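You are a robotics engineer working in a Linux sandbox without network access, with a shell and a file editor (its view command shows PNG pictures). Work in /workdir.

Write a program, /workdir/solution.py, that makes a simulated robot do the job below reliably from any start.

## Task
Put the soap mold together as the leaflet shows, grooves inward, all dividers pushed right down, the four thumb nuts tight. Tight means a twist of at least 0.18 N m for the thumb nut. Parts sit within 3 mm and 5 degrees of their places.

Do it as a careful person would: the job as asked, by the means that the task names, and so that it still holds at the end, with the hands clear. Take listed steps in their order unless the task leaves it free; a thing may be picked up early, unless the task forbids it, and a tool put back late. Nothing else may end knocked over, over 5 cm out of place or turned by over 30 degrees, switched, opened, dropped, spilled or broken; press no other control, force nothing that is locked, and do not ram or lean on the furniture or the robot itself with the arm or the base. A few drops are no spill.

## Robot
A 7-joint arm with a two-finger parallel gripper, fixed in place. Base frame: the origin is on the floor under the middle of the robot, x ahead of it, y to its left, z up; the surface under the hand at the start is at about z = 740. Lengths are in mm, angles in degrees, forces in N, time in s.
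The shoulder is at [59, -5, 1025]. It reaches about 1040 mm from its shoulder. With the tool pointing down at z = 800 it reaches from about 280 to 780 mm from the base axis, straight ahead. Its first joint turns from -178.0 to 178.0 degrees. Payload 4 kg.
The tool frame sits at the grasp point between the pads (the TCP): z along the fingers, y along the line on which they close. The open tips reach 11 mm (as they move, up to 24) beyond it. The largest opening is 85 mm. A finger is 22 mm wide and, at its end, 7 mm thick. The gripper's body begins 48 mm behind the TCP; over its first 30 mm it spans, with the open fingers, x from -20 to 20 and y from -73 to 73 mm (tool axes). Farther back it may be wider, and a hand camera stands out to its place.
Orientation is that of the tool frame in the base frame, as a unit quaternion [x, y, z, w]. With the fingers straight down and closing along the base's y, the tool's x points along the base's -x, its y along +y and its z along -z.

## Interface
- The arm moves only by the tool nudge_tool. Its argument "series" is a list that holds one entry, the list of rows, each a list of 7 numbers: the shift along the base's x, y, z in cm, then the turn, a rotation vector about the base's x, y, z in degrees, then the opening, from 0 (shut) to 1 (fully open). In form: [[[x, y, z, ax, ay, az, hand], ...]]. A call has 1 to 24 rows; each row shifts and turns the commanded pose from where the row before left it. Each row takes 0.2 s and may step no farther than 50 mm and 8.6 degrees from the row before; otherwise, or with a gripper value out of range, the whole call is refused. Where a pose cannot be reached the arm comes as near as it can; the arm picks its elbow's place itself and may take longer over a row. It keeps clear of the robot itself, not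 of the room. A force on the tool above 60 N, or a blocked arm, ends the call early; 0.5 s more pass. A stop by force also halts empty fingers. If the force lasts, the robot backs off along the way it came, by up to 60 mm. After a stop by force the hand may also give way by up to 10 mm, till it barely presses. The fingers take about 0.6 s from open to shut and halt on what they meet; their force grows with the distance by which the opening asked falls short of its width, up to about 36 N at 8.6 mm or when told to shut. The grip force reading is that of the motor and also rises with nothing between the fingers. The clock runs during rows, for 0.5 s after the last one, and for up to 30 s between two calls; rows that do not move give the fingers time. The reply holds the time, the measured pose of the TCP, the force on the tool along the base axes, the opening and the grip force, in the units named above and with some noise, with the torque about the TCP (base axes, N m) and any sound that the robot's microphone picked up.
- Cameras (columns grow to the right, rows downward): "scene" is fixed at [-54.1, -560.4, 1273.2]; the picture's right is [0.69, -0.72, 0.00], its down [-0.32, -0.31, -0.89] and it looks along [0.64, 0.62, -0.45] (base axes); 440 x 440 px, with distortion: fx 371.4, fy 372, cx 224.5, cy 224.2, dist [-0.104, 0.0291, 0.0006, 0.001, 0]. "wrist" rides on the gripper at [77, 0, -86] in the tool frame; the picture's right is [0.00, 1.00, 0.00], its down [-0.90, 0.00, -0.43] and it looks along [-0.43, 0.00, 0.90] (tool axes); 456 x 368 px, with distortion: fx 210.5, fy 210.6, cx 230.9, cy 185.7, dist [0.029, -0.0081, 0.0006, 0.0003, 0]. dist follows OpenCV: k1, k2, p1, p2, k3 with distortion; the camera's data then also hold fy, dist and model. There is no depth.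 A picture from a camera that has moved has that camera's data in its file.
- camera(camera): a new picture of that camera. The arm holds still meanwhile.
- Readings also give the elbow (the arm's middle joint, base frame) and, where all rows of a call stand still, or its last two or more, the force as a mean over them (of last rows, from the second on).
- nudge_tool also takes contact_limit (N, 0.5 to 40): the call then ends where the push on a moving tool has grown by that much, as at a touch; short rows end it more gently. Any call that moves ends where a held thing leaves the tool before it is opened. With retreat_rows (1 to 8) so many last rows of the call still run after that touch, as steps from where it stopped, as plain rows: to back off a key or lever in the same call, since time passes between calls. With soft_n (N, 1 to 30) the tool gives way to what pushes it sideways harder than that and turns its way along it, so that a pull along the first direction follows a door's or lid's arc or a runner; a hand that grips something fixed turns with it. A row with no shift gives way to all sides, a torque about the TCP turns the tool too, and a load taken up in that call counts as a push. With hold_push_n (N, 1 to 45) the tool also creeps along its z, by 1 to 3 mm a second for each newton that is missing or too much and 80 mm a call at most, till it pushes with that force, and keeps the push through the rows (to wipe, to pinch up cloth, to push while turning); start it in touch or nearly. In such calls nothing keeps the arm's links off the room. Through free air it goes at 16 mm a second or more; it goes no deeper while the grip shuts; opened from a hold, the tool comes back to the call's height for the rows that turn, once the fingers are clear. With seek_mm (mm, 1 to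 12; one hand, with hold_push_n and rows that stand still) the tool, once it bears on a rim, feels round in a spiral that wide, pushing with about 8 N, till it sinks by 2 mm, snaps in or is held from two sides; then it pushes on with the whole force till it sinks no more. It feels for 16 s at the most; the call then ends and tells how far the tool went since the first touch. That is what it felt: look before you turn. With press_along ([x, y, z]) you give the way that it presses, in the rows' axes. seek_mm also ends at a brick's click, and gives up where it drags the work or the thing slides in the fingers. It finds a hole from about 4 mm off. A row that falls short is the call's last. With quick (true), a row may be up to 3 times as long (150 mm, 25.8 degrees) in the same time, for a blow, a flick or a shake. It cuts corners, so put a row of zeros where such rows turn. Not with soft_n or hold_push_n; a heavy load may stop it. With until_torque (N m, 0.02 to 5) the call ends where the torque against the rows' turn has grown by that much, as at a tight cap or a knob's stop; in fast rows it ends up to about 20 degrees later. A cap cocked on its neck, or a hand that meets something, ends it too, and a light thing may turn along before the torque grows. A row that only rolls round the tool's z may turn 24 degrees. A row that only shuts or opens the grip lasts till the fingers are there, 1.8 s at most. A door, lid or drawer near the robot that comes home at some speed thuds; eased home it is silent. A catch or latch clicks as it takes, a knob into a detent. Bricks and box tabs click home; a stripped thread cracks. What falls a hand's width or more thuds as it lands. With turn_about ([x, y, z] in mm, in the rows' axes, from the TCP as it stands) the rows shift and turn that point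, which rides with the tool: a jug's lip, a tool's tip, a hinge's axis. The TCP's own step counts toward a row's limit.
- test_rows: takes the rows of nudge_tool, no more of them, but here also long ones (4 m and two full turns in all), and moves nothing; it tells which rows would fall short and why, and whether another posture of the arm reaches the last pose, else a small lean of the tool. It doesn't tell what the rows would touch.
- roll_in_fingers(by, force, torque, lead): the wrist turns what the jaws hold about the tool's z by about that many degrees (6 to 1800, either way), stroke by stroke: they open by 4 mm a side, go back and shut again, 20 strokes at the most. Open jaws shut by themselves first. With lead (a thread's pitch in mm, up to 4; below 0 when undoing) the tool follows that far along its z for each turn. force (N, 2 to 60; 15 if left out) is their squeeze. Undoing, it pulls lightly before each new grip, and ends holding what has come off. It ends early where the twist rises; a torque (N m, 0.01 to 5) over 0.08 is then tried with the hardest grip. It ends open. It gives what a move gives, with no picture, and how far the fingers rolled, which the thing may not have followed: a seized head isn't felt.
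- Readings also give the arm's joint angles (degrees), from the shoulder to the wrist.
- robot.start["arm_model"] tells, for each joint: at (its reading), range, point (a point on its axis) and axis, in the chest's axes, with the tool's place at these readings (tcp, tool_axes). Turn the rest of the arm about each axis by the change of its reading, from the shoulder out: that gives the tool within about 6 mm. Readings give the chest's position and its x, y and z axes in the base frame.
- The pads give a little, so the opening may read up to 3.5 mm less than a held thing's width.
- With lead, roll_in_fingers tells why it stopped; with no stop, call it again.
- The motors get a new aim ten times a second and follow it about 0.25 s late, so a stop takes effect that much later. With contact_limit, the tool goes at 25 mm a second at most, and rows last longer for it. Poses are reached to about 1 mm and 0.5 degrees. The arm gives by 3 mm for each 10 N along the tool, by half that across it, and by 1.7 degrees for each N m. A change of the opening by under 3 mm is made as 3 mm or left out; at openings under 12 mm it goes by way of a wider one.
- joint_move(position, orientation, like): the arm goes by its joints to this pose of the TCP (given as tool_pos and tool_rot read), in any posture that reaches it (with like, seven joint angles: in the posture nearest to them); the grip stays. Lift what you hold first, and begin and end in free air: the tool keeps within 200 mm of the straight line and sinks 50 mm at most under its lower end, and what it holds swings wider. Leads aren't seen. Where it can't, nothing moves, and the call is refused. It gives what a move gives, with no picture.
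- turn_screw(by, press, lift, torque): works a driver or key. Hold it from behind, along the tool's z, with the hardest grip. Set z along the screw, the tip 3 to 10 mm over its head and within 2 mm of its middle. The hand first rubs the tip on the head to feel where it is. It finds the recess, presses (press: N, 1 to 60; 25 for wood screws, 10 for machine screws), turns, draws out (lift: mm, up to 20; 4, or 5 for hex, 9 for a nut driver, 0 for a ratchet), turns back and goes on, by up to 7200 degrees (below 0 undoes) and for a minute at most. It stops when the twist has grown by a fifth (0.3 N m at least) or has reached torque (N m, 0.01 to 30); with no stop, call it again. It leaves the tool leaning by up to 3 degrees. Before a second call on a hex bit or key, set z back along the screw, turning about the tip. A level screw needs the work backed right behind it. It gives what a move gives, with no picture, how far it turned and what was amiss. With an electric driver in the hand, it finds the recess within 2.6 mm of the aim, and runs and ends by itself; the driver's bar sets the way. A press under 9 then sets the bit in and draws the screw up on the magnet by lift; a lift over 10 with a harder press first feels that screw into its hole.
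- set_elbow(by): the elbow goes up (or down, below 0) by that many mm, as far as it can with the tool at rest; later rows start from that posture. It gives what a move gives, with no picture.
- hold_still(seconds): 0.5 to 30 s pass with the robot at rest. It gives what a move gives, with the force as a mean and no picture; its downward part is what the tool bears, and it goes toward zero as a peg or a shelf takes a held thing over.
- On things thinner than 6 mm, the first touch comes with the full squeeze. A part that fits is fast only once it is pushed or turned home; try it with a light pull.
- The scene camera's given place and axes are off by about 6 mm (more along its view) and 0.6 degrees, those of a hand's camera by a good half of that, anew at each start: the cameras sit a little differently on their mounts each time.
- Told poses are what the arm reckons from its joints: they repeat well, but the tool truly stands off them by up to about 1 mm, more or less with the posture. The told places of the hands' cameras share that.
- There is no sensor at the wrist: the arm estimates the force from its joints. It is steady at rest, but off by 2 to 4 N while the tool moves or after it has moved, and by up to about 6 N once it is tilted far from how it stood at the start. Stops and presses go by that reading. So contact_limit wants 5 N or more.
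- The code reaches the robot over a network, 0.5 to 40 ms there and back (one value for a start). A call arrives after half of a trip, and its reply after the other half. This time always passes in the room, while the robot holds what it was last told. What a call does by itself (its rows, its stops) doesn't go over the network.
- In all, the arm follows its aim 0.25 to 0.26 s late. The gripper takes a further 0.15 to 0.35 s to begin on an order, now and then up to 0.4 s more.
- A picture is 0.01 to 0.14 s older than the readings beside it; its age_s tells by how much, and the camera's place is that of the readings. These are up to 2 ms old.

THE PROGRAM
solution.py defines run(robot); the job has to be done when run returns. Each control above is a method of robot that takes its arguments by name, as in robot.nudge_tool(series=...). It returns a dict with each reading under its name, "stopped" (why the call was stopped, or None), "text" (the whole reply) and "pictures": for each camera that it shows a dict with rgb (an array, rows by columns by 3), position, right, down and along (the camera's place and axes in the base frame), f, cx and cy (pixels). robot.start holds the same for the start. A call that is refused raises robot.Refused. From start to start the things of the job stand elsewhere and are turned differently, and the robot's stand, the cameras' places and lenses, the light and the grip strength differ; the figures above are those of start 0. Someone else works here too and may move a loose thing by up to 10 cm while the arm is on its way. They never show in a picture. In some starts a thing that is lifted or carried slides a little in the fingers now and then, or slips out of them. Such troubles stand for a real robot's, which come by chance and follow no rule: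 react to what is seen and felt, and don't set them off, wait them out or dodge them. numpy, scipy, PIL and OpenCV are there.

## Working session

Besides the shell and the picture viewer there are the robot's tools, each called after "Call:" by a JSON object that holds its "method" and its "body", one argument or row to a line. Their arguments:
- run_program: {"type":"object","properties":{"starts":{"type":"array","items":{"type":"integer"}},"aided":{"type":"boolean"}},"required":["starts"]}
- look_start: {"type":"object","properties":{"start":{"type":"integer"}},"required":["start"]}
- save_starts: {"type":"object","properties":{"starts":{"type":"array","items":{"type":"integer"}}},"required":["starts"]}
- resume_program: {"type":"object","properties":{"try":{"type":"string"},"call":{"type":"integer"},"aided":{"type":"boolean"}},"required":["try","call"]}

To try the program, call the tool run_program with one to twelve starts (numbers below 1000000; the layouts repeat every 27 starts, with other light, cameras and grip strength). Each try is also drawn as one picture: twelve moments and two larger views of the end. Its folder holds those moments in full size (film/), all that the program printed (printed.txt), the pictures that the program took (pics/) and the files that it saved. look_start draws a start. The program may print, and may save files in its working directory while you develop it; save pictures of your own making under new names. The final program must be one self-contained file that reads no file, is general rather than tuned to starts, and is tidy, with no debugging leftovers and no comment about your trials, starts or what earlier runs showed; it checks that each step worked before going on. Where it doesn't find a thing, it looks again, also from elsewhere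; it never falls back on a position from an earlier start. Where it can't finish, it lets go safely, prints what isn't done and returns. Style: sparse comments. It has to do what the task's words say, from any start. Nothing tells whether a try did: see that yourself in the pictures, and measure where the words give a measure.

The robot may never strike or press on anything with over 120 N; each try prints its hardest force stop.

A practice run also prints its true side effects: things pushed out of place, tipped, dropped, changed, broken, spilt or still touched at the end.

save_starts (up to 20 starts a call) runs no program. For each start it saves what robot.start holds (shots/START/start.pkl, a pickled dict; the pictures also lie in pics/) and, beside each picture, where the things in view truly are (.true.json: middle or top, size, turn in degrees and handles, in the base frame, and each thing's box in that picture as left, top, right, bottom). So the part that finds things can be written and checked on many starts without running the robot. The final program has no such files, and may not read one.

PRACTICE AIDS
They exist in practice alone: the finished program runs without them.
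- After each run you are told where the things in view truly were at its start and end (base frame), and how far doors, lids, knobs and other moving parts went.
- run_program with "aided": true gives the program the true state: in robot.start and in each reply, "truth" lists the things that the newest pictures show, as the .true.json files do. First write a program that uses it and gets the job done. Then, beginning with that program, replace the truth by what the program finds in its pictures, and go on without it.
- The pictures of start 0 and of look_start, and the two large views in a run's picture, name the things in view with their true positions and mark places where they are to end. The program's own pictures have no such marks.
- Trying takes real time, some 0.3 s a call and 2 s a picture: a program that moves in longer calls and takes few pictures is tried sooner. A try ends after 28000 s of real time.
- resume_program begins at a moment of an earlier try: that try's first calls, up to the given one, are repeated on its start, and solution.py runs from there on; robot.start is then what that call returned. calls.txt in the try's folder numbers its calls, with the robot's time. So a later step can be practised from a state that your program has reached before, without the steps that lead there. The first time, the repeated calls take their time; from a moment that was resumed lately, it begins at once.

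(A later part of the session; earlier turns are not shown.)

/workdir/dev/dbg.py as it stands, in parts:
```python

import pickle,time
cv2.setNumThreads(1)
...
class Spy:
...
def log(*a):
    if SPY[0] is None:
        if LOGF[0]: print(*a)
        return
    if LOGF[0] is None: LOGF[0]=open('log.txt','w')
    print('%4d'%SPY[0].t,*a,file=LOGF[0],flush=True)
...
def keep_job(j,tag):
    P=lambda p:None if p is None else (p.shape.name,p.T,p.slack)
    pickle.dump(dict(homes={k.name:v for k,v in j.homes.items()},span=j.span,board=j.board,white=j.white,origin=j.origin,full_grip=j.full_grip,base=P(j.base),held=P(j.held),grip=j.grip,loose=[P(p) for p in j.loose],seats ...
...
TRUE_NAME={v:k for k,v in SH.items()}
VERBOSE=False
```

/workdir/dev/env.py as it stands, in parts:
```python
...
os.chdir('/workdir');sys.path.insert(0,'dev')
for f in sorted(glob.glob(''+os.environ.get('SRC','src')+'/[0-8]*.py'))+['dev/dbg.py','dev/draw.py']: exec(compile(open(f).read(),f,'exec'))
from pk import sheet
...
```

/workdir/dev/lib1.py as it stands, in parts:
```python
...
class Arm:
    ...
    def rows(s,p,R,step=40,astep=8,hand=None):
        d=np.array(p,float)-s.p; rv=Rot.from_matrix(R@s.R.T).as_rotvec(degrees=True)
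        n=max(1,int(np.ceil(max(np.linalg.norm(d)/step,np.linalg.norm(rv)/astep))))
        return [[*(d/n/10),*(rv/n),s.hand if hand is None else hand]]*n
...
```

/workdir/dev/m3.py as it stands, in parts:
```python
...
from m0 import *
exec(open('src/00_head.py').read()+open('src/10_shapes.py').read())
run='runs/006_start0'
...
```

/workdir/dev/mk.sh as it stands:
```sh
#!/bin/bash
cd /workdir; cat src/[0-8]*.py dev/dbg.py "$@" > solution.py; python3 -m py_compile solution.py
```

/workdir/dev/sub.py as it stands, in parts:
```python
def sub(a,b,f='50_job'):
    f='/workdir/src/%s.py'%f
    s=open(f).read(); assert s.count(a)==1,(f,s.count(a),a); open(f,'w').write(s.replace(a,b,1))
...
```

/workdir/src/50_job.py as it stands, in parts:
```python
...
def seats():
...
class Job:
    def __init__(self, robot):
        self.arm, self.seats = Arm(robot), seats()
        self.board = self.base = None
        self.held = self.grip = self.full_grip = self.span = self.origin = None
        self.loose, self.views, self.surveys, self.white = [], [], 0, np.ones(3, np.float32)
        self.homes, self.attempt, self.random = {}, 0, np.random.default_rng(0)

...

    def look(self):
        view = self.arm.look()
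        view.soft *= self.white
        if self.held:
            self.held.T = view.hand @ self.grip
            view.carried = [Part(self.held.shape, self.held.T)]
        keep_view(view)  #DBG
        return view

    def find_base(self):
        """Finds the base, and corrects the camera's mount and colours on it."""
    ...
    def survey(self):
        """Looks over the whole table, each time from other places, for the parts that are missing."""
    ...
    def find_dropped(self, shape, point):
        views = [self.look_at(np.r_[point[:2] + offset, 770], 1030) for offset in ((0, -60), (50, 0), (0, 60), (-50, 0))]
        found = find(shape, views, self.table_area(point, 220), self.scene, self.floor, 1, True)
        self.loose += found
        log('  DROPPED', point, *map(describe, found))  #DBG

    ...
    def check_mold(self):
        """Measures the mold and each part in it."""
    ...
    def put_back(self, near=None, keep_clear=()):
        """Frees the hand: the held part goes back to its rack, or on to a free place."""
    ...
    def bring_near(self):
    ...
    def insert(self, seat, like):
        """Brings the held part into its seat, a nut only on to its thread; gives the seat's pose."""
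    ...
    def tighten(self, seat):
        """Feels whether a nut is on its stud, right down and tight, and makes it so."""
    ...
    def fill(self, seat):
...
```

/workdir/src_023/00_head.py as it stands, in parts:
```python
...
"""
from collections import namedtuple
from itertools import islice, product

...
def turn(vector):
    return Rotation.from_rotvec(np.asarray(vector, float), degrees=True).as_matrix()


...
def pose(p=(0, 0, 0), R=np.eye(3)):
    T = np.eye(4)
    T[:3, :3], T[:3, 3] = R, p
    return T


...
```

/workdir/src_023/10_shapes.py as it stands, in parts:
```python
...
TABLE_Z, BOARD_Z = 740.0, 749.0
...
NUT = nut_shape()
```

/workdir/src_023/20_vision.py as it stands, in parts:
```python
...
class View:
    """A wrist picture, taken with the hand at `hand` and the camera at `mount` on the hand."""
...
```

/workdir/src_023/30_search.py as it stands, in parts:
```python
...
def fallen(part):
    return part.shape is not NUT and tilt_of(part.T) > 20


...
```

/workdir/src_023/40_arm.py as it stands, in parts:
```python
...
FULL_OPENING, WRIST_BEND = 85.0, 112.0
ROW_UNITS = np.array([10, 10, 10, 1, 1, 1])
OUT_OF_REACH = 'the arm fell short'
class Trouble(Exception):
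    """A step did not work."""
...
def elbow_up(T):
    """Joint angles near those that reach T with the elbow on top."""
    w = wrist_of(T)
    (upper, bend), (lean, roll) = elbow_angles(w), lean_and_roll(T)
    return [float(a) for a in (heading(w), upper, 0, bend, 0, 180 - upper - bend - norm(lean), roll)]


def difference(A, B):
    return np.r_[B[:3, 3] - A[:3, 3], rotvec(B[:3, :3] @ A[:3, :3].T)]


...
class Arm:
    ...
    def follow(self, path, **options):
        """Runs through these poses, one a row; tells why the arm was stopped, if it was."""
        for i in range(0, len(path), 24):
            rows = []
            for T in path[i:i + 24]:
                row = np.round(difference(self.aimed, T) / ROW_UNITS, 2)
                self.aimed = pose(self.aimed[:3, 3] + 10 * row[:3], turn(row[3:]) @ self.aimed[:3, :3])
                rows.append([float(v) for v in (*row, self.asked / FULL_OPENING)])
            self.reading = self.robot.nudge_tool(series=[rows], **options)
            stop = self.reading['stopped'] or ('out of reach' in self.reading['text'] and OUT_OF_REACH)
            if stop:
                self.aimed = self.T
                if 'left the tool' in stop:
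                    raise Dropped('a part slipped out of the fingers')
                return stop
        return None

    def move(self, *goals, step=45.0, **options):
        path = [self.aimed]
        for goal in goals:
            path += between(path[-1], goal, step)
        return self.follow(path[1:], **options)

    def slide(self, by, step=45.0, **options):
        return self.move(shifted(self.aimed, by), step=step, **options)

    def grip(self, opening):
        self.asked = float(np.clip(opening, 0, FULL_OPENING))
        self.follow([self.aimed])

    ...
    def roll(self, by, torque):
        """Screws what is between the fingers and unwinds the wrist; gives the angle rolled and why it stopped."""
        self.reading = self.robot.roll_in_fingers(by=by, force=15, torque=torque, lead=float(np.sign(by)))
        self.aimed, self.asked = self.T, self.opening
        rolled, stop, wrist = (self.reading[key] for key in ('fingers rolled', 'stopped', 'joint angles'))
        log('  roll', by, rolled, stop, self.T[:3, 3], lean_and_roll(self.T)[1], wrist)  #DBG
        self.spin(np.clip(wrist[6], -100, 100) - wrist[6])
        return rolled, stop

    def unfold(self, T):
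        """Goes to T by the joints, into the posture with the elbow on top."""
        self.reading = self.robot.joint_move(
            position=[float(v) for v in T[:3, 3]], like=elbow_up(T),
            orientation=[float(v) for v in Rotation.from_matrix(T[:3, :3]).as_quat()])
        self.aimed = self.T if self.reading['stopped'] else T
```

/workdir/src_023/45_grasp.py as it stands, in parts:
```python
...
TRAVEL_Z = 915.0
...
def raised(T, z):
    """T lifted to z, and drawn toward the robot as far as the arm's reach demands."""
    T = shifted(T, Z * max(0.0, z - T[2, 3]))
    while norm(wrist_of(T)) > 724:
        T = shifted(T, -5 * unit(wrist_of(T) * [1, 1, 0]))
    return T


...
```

```bash
cd /workdir; sed -n 481,1000p src/50_job.py
```

```text
            rear = points[points[:, 0] < points[:, 0].min() + 3]
            tips = [aim(apply(frame, (rear[:, 0].min() - 16, 0, rear[:, 2].min() + 2)), yaw_of(frame) + side, lean)
                    for lean in (0, 20, 35) for side in (0, 90, 180, 270)]
            hands = [shifted(T, Z * FINGER_HALF_WIDTH * abs(T[2, 0])) @ flat(0, 0, -tip_length(0)) for T in tips]
            for length in (15, 30, 50, 75, 100):
                way = frame[:3, 0] * (length + 15)
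                hands = [T for T in hands if all(reachable(shifted(T, by)) and clearance(shifted(T, by + 3 * Z), 0, others) > 1.5
                                                 for by in (0 * Z, 45 * Z, way / 2, way))]
                part.T = shifted(start, frame[:3, 0] * length)
                free = hands and not any(overlap(part, p) for p in others) and apply(inv(self.board), core(part))[:, 1].min() > -180
                if free:
                    options.append((not self.graspable(part), length + 3 * self.whim(), aside, hands[0], way))
                part.T = start
                if not free or not options[-1][0]:
                    break
        if not options:
            raise Trouble(f'the {part.shape.name} lies where the fingers cannot get at it')
        return min(options, key=lambda o: (o[0], (-o[1] if o[0] else o[1]) + 150 * abs(o[2])))[3:]

    def push(self, part):
        arm, (T, way) = self.arm, self.plan_push(part)
        arm.asked = 0.0
        self.go(shifted(T, Z * 45))
        log('  PUSH', describe(part), way, untwist(T))  #DBG
        if arm.move(shifted(T, -Z * 6), step=5, contact_limit=6):
            arm.slide(Z * 1.2)
        start = arm.T
        arm.slide(way, step=5, contact_limit=15)
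        moved = norm((arm.T - start)[:2, 3])
        rep(arm, '  pushed %.0f' % moved, T)  #DBG
        part.T = shifted(part.T, unit(way) * max(0, moved - 6))
        arm.slide(-4 * unit(way))
        arm.slide(Z * 50, step=15)
        self.check_mold()

    def ready(self, part, views, near=None, keep_clear=()):
        """Brings a part that cannot be taken as it lies one step nearer to standing freely."""
        shape, place = part.shape, None
        if shape is NUT:
            G = self.plan_nut_grasp(part)
        else:
            grasps = face_grasps(part) if fallen(part) and shape is not BATTEN else top_grasps(shape, SKEWS)
            G = self.plan_grasp(part, grasps, self.rack_places(shape))[0]
        if not G and fallen(part) and shape is not BATTEN:
            places = (list(islice(self.perches(part), 3)) if self.seats[0].part else
                      [T @ laid_flat(part) for T in self.free_places(shape, middle(part), self.obstacles(part))[:60:4]])
            G, place = self.plan_grasp(part, edge_grasps(part), places) if places else (None, None)
        log('  READY', describe(part), G and (untwist(G.hand), G.opening, G.cost), place is not None)  #DBG
        if not G:
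            return self.push(part)
        self.pick(part, views, G)
        if place is None:
            self.put_back(near, keep_clear)
        else:
            self.lay_down(place)

    def pull_needed(self):
        """How far the mold has to come toward the robot for the hand to stand upright over every stud."""
        for pull in range(0, 250, 2):
            studs = apply(self.base.T, [(x, y - pull, STUD_TOP + 40) for x, y in STUDS])
            if (all(norm(wrist_of(aim(p))) < (724 if pull == 0 else 719) for p in studs)
                    and apply(inv(self.board), studs)[:, 1].max() < (145 if pull == 0 else 130)):
                return pull
        raise Trouble('the mold stands out of reach')

    def bring_near(self):
        pull, arm = self.pull_needed(), self.arm
        if not pull:
            return
        swept = Part(BASE, self.base.T @ flat(0, -pull, 0))
        log('pull', pull)  #DBG
        for _ in range(8):
            nuts = [p for p in self.loose if p.shape is NUT and gap(middle(p), swept) < NUT_R + 14]
            if not nuts:
                break
            self.ready(*self.inspect(nuts[0]), None, [swept])
        self.check_mold()
        side = self.seats[0].part
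        T = min((side.T @ grasp(SIDE, CROSS_X / 2, way, 0, 22) for way in (0, 180)), key=lambda T: abs(lean_and_roll(T)[1]))
        arm.asked = SIDE.width + 18
        self.go(shifted(T, Z * 40))
        if arm.move(T, step=12, contact_limit=12):
            raise Trouble('the fingers met something beside the near side')
        arm.grip(0)
        start = arm.T
        arm.slide(-self.base.T[:3, 1] * (pull + 1), step=6)
        rep(arm, '  pulled', arm.aimed)  #DBG
        self.shift_mold(shifted(self.base.T, (arm.T - start)[:3, 3] * [1, 1, 0]))
        arm.move(arm.T)
        arm.grip(SIDE.width + 18)
        arm.slide(Z * 50, step=20)
        self.check_mold()

    # ------------------------------------------------------------ seating

    def aim_of(self, seat, like):
        """The seat's pose, taken from the parts that it engages, and turned the way of `like`."""
        T = self.base.T @ seat.T
        holders = {END: (SIDE, [(s * END_X, 5, 0) for s in (-1, 1)]), LONG: (END, [(s * LONG_Y, 1.5, 0) for s in (-1, 1)]),
                   CROSS: (LONG, [(s * CROSS_X, 0, 0) for s in (-1, 0, 1)])}
        if seat.shape in holders:
            shape, marks = holders[seat.shape]
            a, b = (min(apply(p.T, np.add(marks, Z * 0.8 * WALL_H)), key=lambda w: norm(w - T[:3, 3]))
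                    for p in self.placed if p.shape is shape)
            skew = wrap(2 * (heading(b - a) - yaw_of(T))) / 2
            T = flat(*(a + b)[:2] / 2, T[2, 3], yaw_of(T) + skew * (0.3 if seat.shape is CROSS else 1))
        if seat.shape is SIDE:
            T = T @ flat(0, -0.3, 0)
        if seat.shape is NUT:
            return flat(*T[:3, 3], heading(T[:3, 3] - SHOULDER))
        return T if T[:3, 0] @ like[:3, 0] > 0 else T @ HALF_TURN

    def rest_of(self, seat, goal):
        return shifted(goal, (self.base.T @ seat.T)[:3, :3] @ seat.rest)

    def hover(self, seat, like):
        """Brings the held part over its rest and checks that the mold is there; gives the seat's pose."""
        for _ in range(4):
            goal = self.aim_of(seat, like)
            if not reachable(shifted(goal, Z * (seat.rims[0] + 5)) @ inv(self.grip), 732):
                raise Trouble('the mold has been moved out of reach')
            T = shifted(self.rest_of(seat, goal), Z * headroom(seat.shape)) @ inv(self.grip)
            self.go(raised(T, 0), max(TRAVEL_Z, T[2, 3]))
            view = self.look()
            log('   true', truth_of(TRUE_NAME[seat.shape], self.held.T[:3, 3]), 'mine', middle(self.held))  #DBG
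            if self.mold_stayed(view):
                return goal
            self.check_mold()
        raise Trouble('the mold keeps moving')

    def pinch(self):
        """The middle of the pads' hold, in the held part's frame."""
        shape, hand = self.held.shape, inv(self.grip)
        z = shape.height - min(16, shape.height / 2)
        return hand[:3, 3] + hand[:3, 2] * (z - hand[2, 3]) / hand[2, 2]

    def pivot(self, angle):
        """Takes into account that the held part has turned between the pads."""
        self.grip = self.grip @ pose(self.pinch(), turn(Y * angle)) @ pose(-self.pinch())

    def settle(self, rest):
        """Presses the held part level on a rest, which tells how it sits in the fingers; mends a slid grip."""
        arm, shape = self.arm, self.held.shape
        for _ in range(3):
            T = rest @ inv(self.grip)
            arm.move(shifted(T, Z * min(arm.aimed[2, 3] - T[2, 3], headroom(shape) - 5)))
            touched = arm.move(shifted(T, -Z * 10), step=5, contact_limit=10)
            self.check_held()
            if not touched:
                return False
            arm.slide(-Z * 6, step=3)
            x = untwist(inv(arm.T @ self.grip) @ rest)
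            self.pivot(x[4])
            self.grip = self.grip @ flat(0, 0, rest[2, 3] - (arm.T @ self.grip)[2, 3])
            slid = (inv(self.grip) - inv(self.full_grip))[2, 3]
            log('   settle', x, 'slid %.1f' % slid, 'F', arm.force)  #DBG
            arm.move(shifted(arm.T, -Z * 0.5))
            if -3.5 < slid < min(10, shape.height / 3):
                arm.slide(Z * 5)
                return True
            arm.grip(max(shape.width + 6, 12.5))
            arm.slide(-Z * (slid - 1), step=5, contact_limit=8)
            arm.grip(0)
            self.grip = self.grip @ flat(0, 0, rest[2, 3] - (arm.T @ self.grip)[2, 3])
            log('   REGRIP', arm.opening)  #DBG
            self.check_held()
            arm.slide(Z * 5)
        return False

    def straighten(self):
        """Levels the held part lengthwise on the near side's top."""
        rest = self.handiest([self.base.T @ flat(0, -STUD_Y, BASE_H + WALL_H, yaw) for yaw in (0, 180)])
        self.go(shifted(rest, Z * headroom(self.held.shape)) @ inv(self.grip))
        return self.settle(rest)

    def lags(self, tip):
        """How much higher than commanded the held part's two tips are."""
        tips = apply(self.grip, [(tip, 0, 0), (-tip, 0, 0)])
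        return (apply(self.arm.T, tips) - apply(self.arm.aimed, tips))[:, 2]

    def height_over(self, goal):
        return (self.arm.T @ self.grip)[2, 3] - goal[2, 3]

    def feel_in(self, seat, goal, first, shove=0.0):
        """Feels one tip after the other past each rim and pushes the part home; tells whether it went.

        Once the first tip is in its groove it is drawn against the bottom, by shove more than should be needed.
        """
        arm, tip = self.arm, seat.tip
        along, across, heights = 0.0, np.zeros(2), np.full(2, seat.rims[0] + 4.0)

        def hand(dx=0.0, dy=0.0):
            sway = across + dy
            slope = np.degrees(np.array([0, heights[1] - heights[0], sway[0] - sway[1]]) / (2 * tip))
            return goal @ pose((along + dx, sway.mean(), heights.mean()), turn(slope)) @ inv(self.grip)

        def passes(i, rim, path):
            swing = [(0, 0)] * 3 + (GROOVE_SWING if seat.lead else HOLE_SWING) + [(0, 0)] * 2
            for moves in (zip(np.r_[2, 2, np.linspace(-1.2, -3.3, len(swing) - 2)], swing), [(-min(6.0, rim - 1), (0, 0))]):
                for height, (dx, dy) in moves:
                    heights[i] = rim + height
                    path.append(hand(dx, dy if seat.lead else dy * np.eye(2)[i]))
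                arm.follow(path)
                path, lag = [], self.lags(tip)[i]
                log('    feel', rim, i, height, np.array([along, across[i]]), 'lag', self.lags(tip), 'F', arm.force)  #DBG
                if lag > 1.6:
                    lever_arm, yielded = (1 - 2 * i) * tip - self.pinch()[0], max(0.0, -height - lag - 0.6)
                    self.pivot(-np.degrees(0.7 * yielded * lever_arm / max(abs(lever_arm), tip) ** 2))
                    return False
            return True

        def sinks(rim, rock):
            if rock:
                heights[:] = self.height_over(goal) - 2.5
                arm.follow([hand(0, rock * np.sin(a) * np.array([1, -1])) for a in np.arange(17) * np.pi / 4])
            for depth in (9, 12):
                heights[:] = max(rim - depth, 1)
                arm.follow([hand()])
            log('    step %.1f' % heights[0], 'rock', rock, 'lag', self.lags(tip), 'F', arm.force)  #DBG
            return self.lags(tip).max() < 2.6

        arm.move(shifted(arm.aimed, Z * max(0.0, hand()[2, 3] - arm.aimed[2, 3])), hand(), step=15)
        for rim in seat.rims:
            heights[:] = rim + 2.5
            if arm.move(hand(), step=5, contact_limit=10):
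                return False
            for i in (first, 1 - first):
                away = 2 * i - 1
                centre = (along + away * (seat.lead if i == first else 2 * seat.lead + shove), across[i])
                for back, aside in GROOVE_FEELERS if seat.lead else HOLE_FEELERS[:None if rim == seat.rims[0] else 13]:
                    heights[i] = rim + 2
                    lifted = hand()
                    along, across[i] = centre[0] + back * away, centre[1] + aside
                    if passes(i, rim, [lifted]):
                        break
                else:
                    return False
            along -= (seat.lead + shove / 2) * away
            if not any(sinks(rim, rock) for rock in ((0, 3.5) if rim > seat.rims[-1] else (0,))):
                return False
        centre = (along, across.copy())
        for back, aside in WIGGLES if seat.shape is CROSS else WIGGLES[:4]:
            heights[:] = self.height_over(goal) + 2 * bool(back or aside)
            along, across = centre[0] + back, centre[1] + aside
            arm.follow([hand()] * 2)
            heights[:] = -4
            arm.move(hand(), step=3, contact_limit=11)
            log('    sink', (back, aside), 'level %.1f' % self.height_over(goal), 'lag', self.lags(tip), 'F', arm.force)  #DBG
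            if self.height_over(goal) < 3:
                arm.move(shifted(arm.T, -Z * 10), step=3)
                log('    press', 'level %.1f' % self.height_over(goal), 'lag', self.lags(tip), 'F', arm.force)  #DBG
                if self.height_over(goal) < 1.5:
                    return True
        return False

    def feel_on(self, seat, goal):
        """Feels the held nut over the stud's tip and down to the thread; tells whether it went."""
        arm, rim = self.arm, seat.rims[0]

        def hand(offset, height):
            return goal @ flat(*offset, height) @ inv(self.grip)

        last = (0, 0)
        arm.move(shifted(arm.aimed, Z * (rim + 4 - self.height_over(goal))), hand(last, rim + 4), step=15)
        for offset in HOLE_FEELERS:
            arm.follow([hand(last, rim + 2)] + [hand(offset, rim + z) for z in (2, 2, -1, -4)])
            last = offset
            log('    feel nut', np.array(offset), 'level %.1f' % self.height_over(goal), 'F', arm.force)  #DBG
            if self.height_over(goal) < rim - 2.2:
                arm.move(hand(offset, THREAD_H - 3), step=2)
                log('    thread', 'level %.1f' % self.height_over(goal), 'F', arm.force)  #DBG
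                if self.height_over(goal) < THREAD_H + 2:
                    return True
        return False

    def shake_down(self, goal):
        """Nudges a part that hangs on the studs to and fro between open fingers; tells whether it slid down."""
        arm = self.arm
        arm.move(arm.T)
        for along in (1.2, -2.4, 1.2, 0):
            arm.grip(self.span + 4)
            sweep = np.linspace(3, 6.5, 21) * np.sin(np.arange(21) * np.pi / 4)
            arm.follow([shifted(arm.aimed, goal[:3, 1] * aside) for aside in sweep])
            if self.held.shape is BATTEN:
                return True
            arm.grip(0)
            log('   SHAKE', arm.opening)  #DBG
            if arm.opening < self.span - 5:
                return True
            arm.slide(goal[:3, 0] * along)
        return False

    def insert(self, seat, like):
        """Brings the held part into its seat, a nut only on to its thread; gives the seat's pose."""
        for attempt in range(4):
            level = attempt > 0 and seat.shape in (END, CROSS) and self.straighten()
            goal = self.hover(seat, like)
            first = (attempt + ((goal @ inv(self.grip))[:3, 0] @ goal[:3, 0] < 0)) % 2
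            shove = attempt * (seat.shape in (END, LONG))
            felt = level or self.settle(self.rest_of(seat, goal))
            if felt and (self.feel_on(seat, goal) if seat.shape is NUT else self.feel_in(seat, goal, int(first), shove)):
                return goal
            self.look()  #DBG
            log('   FAILED', truth_of(TRUE_NAME[seat.shape], self.held.T[:3, 3]), 'mine', middle(self.held))  #DBG
            self.check_held()
            if felt and len(seat.rims) > 1 and self.height_over(goal) < seat.rims[1] + 4 and self.shake_down(goal):
                return goal
            self.arm.slide(Z * (seat.rims[0] + 25 - self.height_over(goal)), step=8)
            self.check_mold()
        raise Trouble(f'the {seat.shape.name} does not go in')

    def press_down(self, seat):
        """Presses on a placed part with the fingertips; gives how far it still stands above its seat."""
        arm, shape, excess = self.arm, seat.shape, []
        arm.asked = 0.0
        for x in (0,) if shape is NUT else (-0.3 * shape.length, 0.3 * shape.length):
            top = apply(self.base.T @ seat.T, (x, 0, shape.height))
            T = aim(top + Z * (tip_length(0) - 1), heading(top))
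            self.go(raised(shifted(T, Z * 30), 0), 890)
            arm.move(shifted(T, -Z * 5), step=5, contact_limit=10)
            arm.slide(-Z * 8, step=3)
            excess.append(arm.T[2, 3] - T[2, 3])
            arm.slide(Z * 35)
        log('  PRESS', shape.name, np.array(excess))  #DBG
        return max(excess)

    def faces_out(self, part, views):
        """Whether a placed part fits the views better with its grooves on the other side."""
        rivals = [Part(part.shape, T) for T in ways_round(part)]
        for rival in rivals:
            fit(views, [rival], (1, 0.7, 1, 0.5, 0.3, 0.3), [p for p in self.scene if p is not part], (2.5, 1.5, 1.5), FIXED)
        log('   grooves %.2f %.2f' % (rivals[0].support, rivals[1].support))  #DBG
        return rivals[1].support > rivals[0].support

    def verify(self, newest):
        """Presses down whatever looks high; the newest part counts as loose again if it stays so or faces out."""
        views, part, fault = self.check_mold(), newest.part, None
        for seat in self.seats:
            if seat.part and seat.shape is not NUT and (
                    self.excess(seat) > 2 or part.support < 0.5 if seat is newest else self.excess(seat) > 3.5):
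                if self.press_down(seat) > 2 and seat is newest:
                    fault = 'is not right down'
        if part.shape in (SIDE, END) and self.faces_out(part, views) and self.faces_out(part, self.mold_views(110, 985)):
            part.T, fault = part.T @ HALF_TURN, 'has its grooves outward'
        if fault:
            self.loose.append(part)
            newest.part = None
            raise Trouble(f'the {part.shape.name} {fault}')

    # ------------------------------------------------------------ nuts

    def nut_hand(self, seat, height, roll=0.0):
        """The hand around a nut that is this high over its seat, with the fingertips clear of the batten."""
        p = np.r_[seat.part.T[:2, 3], (self.base.T @ seat.T)[2, 3] + height + 6 + tip_length(NUT.width) - 1]
        return aim(p, heading(p - SHOULDER) + roll)

    def cinch(self, seat, height):
        """Turns a nut on with the hardest grip; tells whether it became so tight that the pads slipped.

        The fingers part as they climb a corner of the nut, which takes about twice the twist asked for.
        """
        arm, openings, slipped = self.arm, [], 0
        arm.move(self.nut_hand(seat, height, 75))
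        arm.grip(0)
        if arm.opening < NUT.width - 6:
            seat.part = None
            raise Dropped('a nut is not on its stud')
        while len(openings) < 30 and slipped < 7 and not arm.spin(-5):
            openings.append(arm.opening)
            slipped += bool(slipped or arm.opening > min(openings) + 1.15)
        log('  cinch', slipped, openings, 'yaw', self.look() and truth_of('thumb nut', seat.part.T[:3, 3]))  #DBG
        arm.grip(NUT.width + 10)
        return slipped == 7

    def screw(self, seat, height, loose=True):
        """Runs the nut between the fingers down from this height; tells whether it came tight at the bottom."""
        arm, tight = self.arm, False
        for _ in range(8):
            if loose:
                rolled, stop = arm.roll(720, TORQUE)
                height -= rolled / 360
                loose = not stop and height > 0.05
                arm.slide(Z * (self.nut_hand(seat, max(0.0, height)) - arm.aimed)[2, 3])
            else:
                tight = self.cinch(seat, max(0.0, height))
                if tight or height < -2:
                    break
                height, loose = height - 0.4, True
        log('  screwed', height, tight)  #DBG
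        arm.move(raised(arm.aimed, arm.aimed[2, 3] + 40), step=20)
        return tight and height < 1.5

    def tighten(self, seat):
        """Feels whether a nut is on its stud, right down and tight, and makes it so."""
        arm = self.arm
        for attempt in range(4):
            height = max(0.0, self.press_down(seat))
            arm.asked = NUT.width + 14
            T = self.nut_hand(seat, height)
            self.go(shifted(T, Z * 25), 890)
            if arm.move(T, step=8, contact_limit=10):
                raise Trouble('the fingers met something beside a nut')
            if attempt > 1 and height > 2:
                height -= arm.roll(-432, 2 * TORQUE)[0] / 360
            if self.screw(seat, height, attempt > 1):
                return
        raise Trouble('a nut does not come tight')

    # ------------------------------------------------------------ steps

    def next_loose(self, seat):
        """The part to take for this seat: first what lies on the mold, then what has fallen and can be raised."""
        goal = self.base.T @ seat.T

        def rank(part):
            clear = (np.abs(apply(inv(self.base.T), core(part))[:, :2]) > (160, 115)).any(1).all()
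            flipped = part.shape is END and part.T[:3, 0] @ goal[:3, 0] < 0
            return clear, fallen(part) != bool(self.seats[0].part), flipped, norm((part.T - goal)[:3, 3]) + 5 * self.whim()

        for looks in range(4):
            parts = [p for p in self.loose if p.shape is seat.shape]
            if parts and self.board is not None and (looks or self.missing(seat.shape) <= 0):
                return min(parts, key=rank)
            if looks < 3:
                self.survey()
        raise Trouble(f'no {seat.shape.name} is in sight')

    def fetch(self, seat):
        """Picks up a part for this seat; gives the pose in which it is to go there."""
        part, goal = self.next_loose(seat), self.base.T @ seat.T
        for _ in range(6):
            part, views = self.inspect(part)
            if part.shape is NUT:
                G, way = self.plan_nut_grasp(part), goal
            else:
                G, way = self.plan_grasp(part, top_grasps(part.shape),
                                         [goal] if part.shape in (SIDE, END) else [goal, goal @ HALF_TURN])
            if not G:
                self.ready(part, views, goal[:3, 3])
                part = part if self.seats[0].part else self.next_loose(seat)
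                continue
            log('  plan', untwist(G.hand @ inv(aim((0, 0, 0)))), G.opening)  #DBG
            self.pick(part, views, G)
            if part.shape is not NUT or unrest(self.grip, 0) < 2.5:
                return way
            self.put_back()
        raise Trouble(f'the {seat.shape.name} cannot be taken')

    def fill(self, seat):
        if self.seats[0].part:
            self.bring_near()
        goal = self.insert(seat, self.fetch(seat))
        if seat.shape is NUT:
            seat.part, self.held = self.held, None
            seat.part.T = goal
            keep_job(self, 'nut')  #DBG
            if not self.screw(seat, THREAD_H):
                self.check_mold()
                self.tighten(seat)
        else:
            seat.part = self.release()
            seat.part.T = goal
        self.verify(seat)

    def recover(self, trouble):
        """Frees the hand, lifts it clear and looks for what has fallen."""
        arm, point = self.arm, self.arm.T[:3, 3]
        lost, self.held = (self.held, None) if isinstance(trouble, Dropped) else (None, self.held)
        if self.held:
            self.put_back()
        arm.grip(max(arm.asked, arm.opening + 10))
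        arm.move(raised(arm.aimed, TRAVEL_Z), step=20)
        self.check_mold()
        if lost:
            self.find_dropped(lost.shape, point)

    def run(self):
        self.find_base()
        self.survey()
        self.assemble()

    def assemble(self):
        """Fills the seats in their order and then goes over the nuts once more."""
        unchecked, troubles, trouble = [s for s in self.seats if s.shape is NUT], {}, None
        while unchecked:
            seat = next((s for s in self.seats if not s.part), unchecked[0])
            log('=== seat', self.seats.index(seat), seat.shape.name, 'call', self.arm.robot.calls, self.arm.reading['joint angles'])  #DBG
            keep_job(self, '%d_%d' % (self.seats.index(seat), self.arm.robot.calls))  #DBG
            self.attempt = troubles.get(seat, 0)
            try:
                if trouble:
                    self.recover(trouble)
                    trouble = None
                if seat.part:
                    self.bring_near()
                    self.tighten(seat)
                    self.check_mold()
                    unchecked.remove(seat)
                else:
                    self.fill(seat)
            except Trouble as error:
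                log('RETRY', error)  #DBG
                trouble, troubles[seat] = error, self.attempt + 1
                if self.attempt > 6:
                    raise


def run(robot):
    robot = Spy(robot)  #DBG
    job = Job(robot)
    try:
        job.run()
        print('Done. cpu %d' % time.process_time())
    except Trouble as trouble:
        log('TROUBLE', trouble)  #DBG
        print(f'Not done: {trouble}.', sum(bool(s.part) for s in job.seats), 'cpu %d' % time.process_time())
```

```bash
cd /workdir; cat dev/sub.py; cat dev/ev.sh; cat dev/e12.py; cat > /tmp/ed.py <<'EOF'
import sys; sys.path.insert(0,'dev')
from sub import *
A,J='src/40_arm.py','src/50_job.py'
def rep(f,a,b):
    s=open(f).read(); assert s.count(a)==1,(a,s.count(a)); open(f,'w').write(s.replace(a,b))
rep(A,'''    def look(self):
        return View(''','''    def call(self, control, **arguments):
        try:
            self.reading = control(**arguments)
        except self.robot.Refused as refusal:
            raise Trouble(f'a move was refused ({refusal})') from refusal

    def look(self):
        return View(''')
rep(A,'''            rows = []
            for T in path[i:i + 24]:
                row = np.round(difference(self.aimed, T) / ROW_UNITS, 2)
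                self.aimed = pose(self.aimed[:3, 3] + 10 * row[:3], turn(row[3:]) @ self.aimed[:3, :3])
                rows.append([float(v) for v in (*row, self.asked / FULL_OPENING)])
            self.reading = self.robot.nudge_tool(series=[rows], **options)
            stop = self.reading['stopped'] or ('out of reach' in self.reading['text'] and OUT_OF_REACH)
            if stop:
                self.aimed = self.T
''','''            rows, end = [], self.aimed
            for T in path[i:i + 24]:
                row = np.round(difference(end, T) / ROW_UNITS, 2)
                end = pose(end[:3, 3] + 10 * row[:3], turn(row[3:]) @ end[:3, :3])
                rows.append([float(v) for v in (*row, self.asked / FULL_OPENING)])
            self.call(self.robot.nudge_tool, series=[rows], **options)
            stop = self.reading['stopped'] or ('out of reach' in self.reading['text'] and OUT_OF_REACH)
            self.aimed = self.T if stop else end
            if stop:
''')
rep(A,'''        self.reading = self.robot.roll_in_fingers(by=by, force=15, torque=torque, lead=float(np.sign(by)))
''','''        self.call(self.robot.roll_in_fingers, by=by, force=15, torque=torque, lead=float(np.sign(by)))
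''')
rep(A,'''        self.reading = self.robot.joint_move(
            position=[float(v) for v in T[:3, 3]], like=elbow_up(T),
            orientation=[float(v) for v in Rotation.from_matrix(T[:3, :3]).as_quat()])
''','''        self.call(self.robot.joint_move, position=[float(v) for v in T[:3, 3]], like=elbow_up(T),
                  orientation=[float(v) for v in Rotation.from_matrix(T[:3, :3]).as_quat()])
''')
s=open(J).read()
i=s.index('    def recover(self, trouble):')
s=s[:i]+'''    def free_hand(self):
        """Lays down what is held and lifts the hand clear."""
        arm = self.arm
        if self.held:
            self.put_back()
        arm.grip(max(arm.asked, arm.opening + 10))
        arm.move(raised(arm.aimed, TRAVEL_Z), step=20)

    def recover(self, trouble):
        """Frees the hand and looks for what has fallen."""
        point = self.arm.T[:3, 3]
        lost, self.held = (self.held, None) if isinstance(trouble, Dropped) else (None, self.held)
        self.free_hand()
        self.check_mold()
        if lost:
            self.find_dropped(lost.shape, point)

    def assemble(self):
        """Fills the seats in their order and then goes over the nuts once more."""
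        troubles, trouble = Counter(), None
        while self.untested:
            seat = next((s for s in self.seats if not s.part), self.untested[0])
            log('=== seat', self.seats.index(seat), seat.shape.name, 'call', self.arm.robot.calls, self.arm.reading['joint angles'])  #DBG
            keep_job(self, '%d_%d' % (self.seats.index(seat), self.arm.robot.calls))  #DBG
            self.attempt = troubles[seat]
            try:
                if trouble:
                    self.recover(trouble)
                    trouble = None
                if seat.part:
                    self.bring_near()
                    self.tighten(seat)
                    self.check_mold()
                    self.untested.remove(seat)
                else:
                    self.fill(seat)
            except (Trouble, ValueError) as error:
                log('RETRY', error, '' if isinstance(error, Trouble) else traceback.format_exc())  #DBG
                trouble, troubles[seat] = error, self.attempt + 1
                if self.attempt > 6:
                    raise

    def give_up(self):
        """Lets go: on a free place if it can, else on whatever is underneath."""
        try:
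            self.free_hand()
        except Trouble:
            if self.held:
                self.arm.slide(Z * (TABLE_Z - self.arm.aimed[2, 3]), step=5, contact_limit=7)
            self.held = None
            self.free_hand()

    def undone(self):
        empty = Counter(s.shape.name for s in self.seats if not s.part)
        return [f'{count} x {name} to put in' for name, count in empty.items()] + [f'{len(self.untested)} x nut to make tight']


def run(robot):
    robot = Spy(robot)  #DBG
    job = Job(robot)
    try:
        job.find_base()
        job.survey()
        job.assemble()
        print('The mold is assembled and its four nuts are tight.')
    except Exception as error:
        log('TROUBLE', traceback.format_exc())  #DBG
        print(f'Stopped: {error}. Not done: {", ".join(job.undone())}.')
        with suppress(Exception):
            job.give_up()
'''
open(J,'w').write(s)
rep(J,'''        self.arm, self.seats = Arm(robot), seats()
''','''        self.arm, self.seats = Arm(robot), seats()
        self.untested = [s for s in self.seats if s.shape is NUT]
''')
rep('src/00_head.py','''from collections import namedtuple
''','''from collections import Counter, namedtuple
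from contextlib import suppress
''')
rep('dev/dbg.py','import pickle,time','import pickle,time,traceback')
EOF
python3 /tmp/ed.py
cat > dev/final.sh <<'EOF'
#!/bin/bash
# tidy build: no logging
cd /workdir; cat src/[0-8]*.py | grep -v '#DBG' | python3 -c "
import sys,re
s=sys.stdin.read()
s=re.sub(r'\n{4,}','\n\n\n',s)
s=re.sub(r'\n+(# -{64} )',r'\n\n\n\1',s)
open(sys.argv[1],'w').write(s.rstrip()+'\n')" ${1:-solution.py}
python3 -m py_compile ${1:-solution.py}; grep -nE '\b(log|rep|describe|keep_view|keep_job|truth_of|TRUE_NAME|VERBOSE|Spy|traceback|pickle|time)\b[(.\[]' ${1:-solution.py} | grep -v 'cv2.log'; wc ${1:-solution.py}
EOF
chmod +x dev/final.sh; dev/final.sh /tmp/final.py; python3 -m pyflakes /tmp/final.py 2>&1 | head
```

```text
def sub(a,b,f='50_job'):
    f='/workdir/src/%s.py'%f
    s=open(f).read(); assert s.count(a)==1,(f,s.count(a),a); open(f,'w').write(s.replace(a,b,1))
def between(a,b,new,f='50_job'):
    f='/workdir/src/%s.py'%f
    s=open(f).read(); i=s.index(a); j=s.index(b,i) if b else len(s); open(f,'w').write(s[:i]+new+s[j:])
#!/bin/bash
cd /workdir; for d in runs/$1_start${2:-*}; do echo "--- $d"; grep -vE "TEXT (taken|joints|stopped|stops)|twist at the wrist" $d/log.txt | grep -E "RETRY|TROUBLE|FAILED|PRESS [^n]|REGRIP|screwed.*False|SOUND|STOP|SHORT|TEXT|INJECT|DROPPED|READY|PUSH|SHAKE|rock [1-9]|LAG" | sed -E "s/\{'name': '[a-z ]*', //; s/'size': \[[^]]*\], //; s/ +/ /g" | cut -c1-${W:-120} | head -${N:-14}; done

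import random
def inject(job,rng,which):
    hover=job.hover
    def dropping(seat,like):
        i=job.seats.index(seat);arm=job.arm
        if i not in which: return hover(seat,like)
        which.remove(i)
        goal=job.aim_of(seat,like)
        T=shifted(job.rest_of(seat,goal),Z*headroom(seat.shape))@inv(job.grip)
        path=[arm.aimed]
        for g in (raised(arm.aimed,TRAVEL_Z),raised(T,TRAVEL_Z)): path+=between(path[-1],g,45)
        n0=len(between(path[0],raised(arm.aimed,TRAVEL_Z),45));path=path[1:]
        k=rng.randint(min(n0,len(path)-2),max(len(path)-2,n0))
        arm.follow(path[:max(0,k-18)]);rows=[]
        for j,T in list(enumerate(path))[max(0,k-18):k+4]:
            row=np.round(difference(arm.aimed,T)/ROW_UNITS,2)
            arm.aimed=pose(arm.aimed[:3,3]+10*row[:3],turn(row[3:])@arm.aimed[:3,:3])
            rows.append([float(v) for v in (*row,(seat.shape.width+9)/85 if j>=k else 0)])
        arm.reading=arm.robot.nudge_tool(series=[rows]);arm.asked=seat.shape.width+9
        if arm.reading['stopped']: arm.aimed=arm.T
        log('INJECT',seat.shape.name,k,len(path))
        raise Dropped('injected')
    job.hover=dropping

class Enough(Exception): pass
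def run(robot):
    robot=Spy(robot); job=Job(robot)
    rng=random.Random(int(sum(robot.start['tool_pos'])*10)+SEED)
    which=rng.sample(POOL,COUNT);inject(job,rng,which);last=max(which)
    fill=job.fill
    def stop(seat):
        if job.seats.index(seat)>last: raise Enough()
        fill(seat)
    job.fill=stop
    try: job.run()
    except Enough: print('ok')
    except Trouble as e: log('TROUBLE',e);print('trouble',e)
417:# log(green / red), log(blue / green), least and greatest brightness
 1927 12198 93189 /tmp/final.py
python3.13: No module named pyflakes
```

```bash
cd /workdir; sed -i 's/try: job.run()/try: job.find_base();job.survey();job.assemble()/' dev/e12.py; dev/mk.sh; cp -r src src_024
```

```text
(no output)
```

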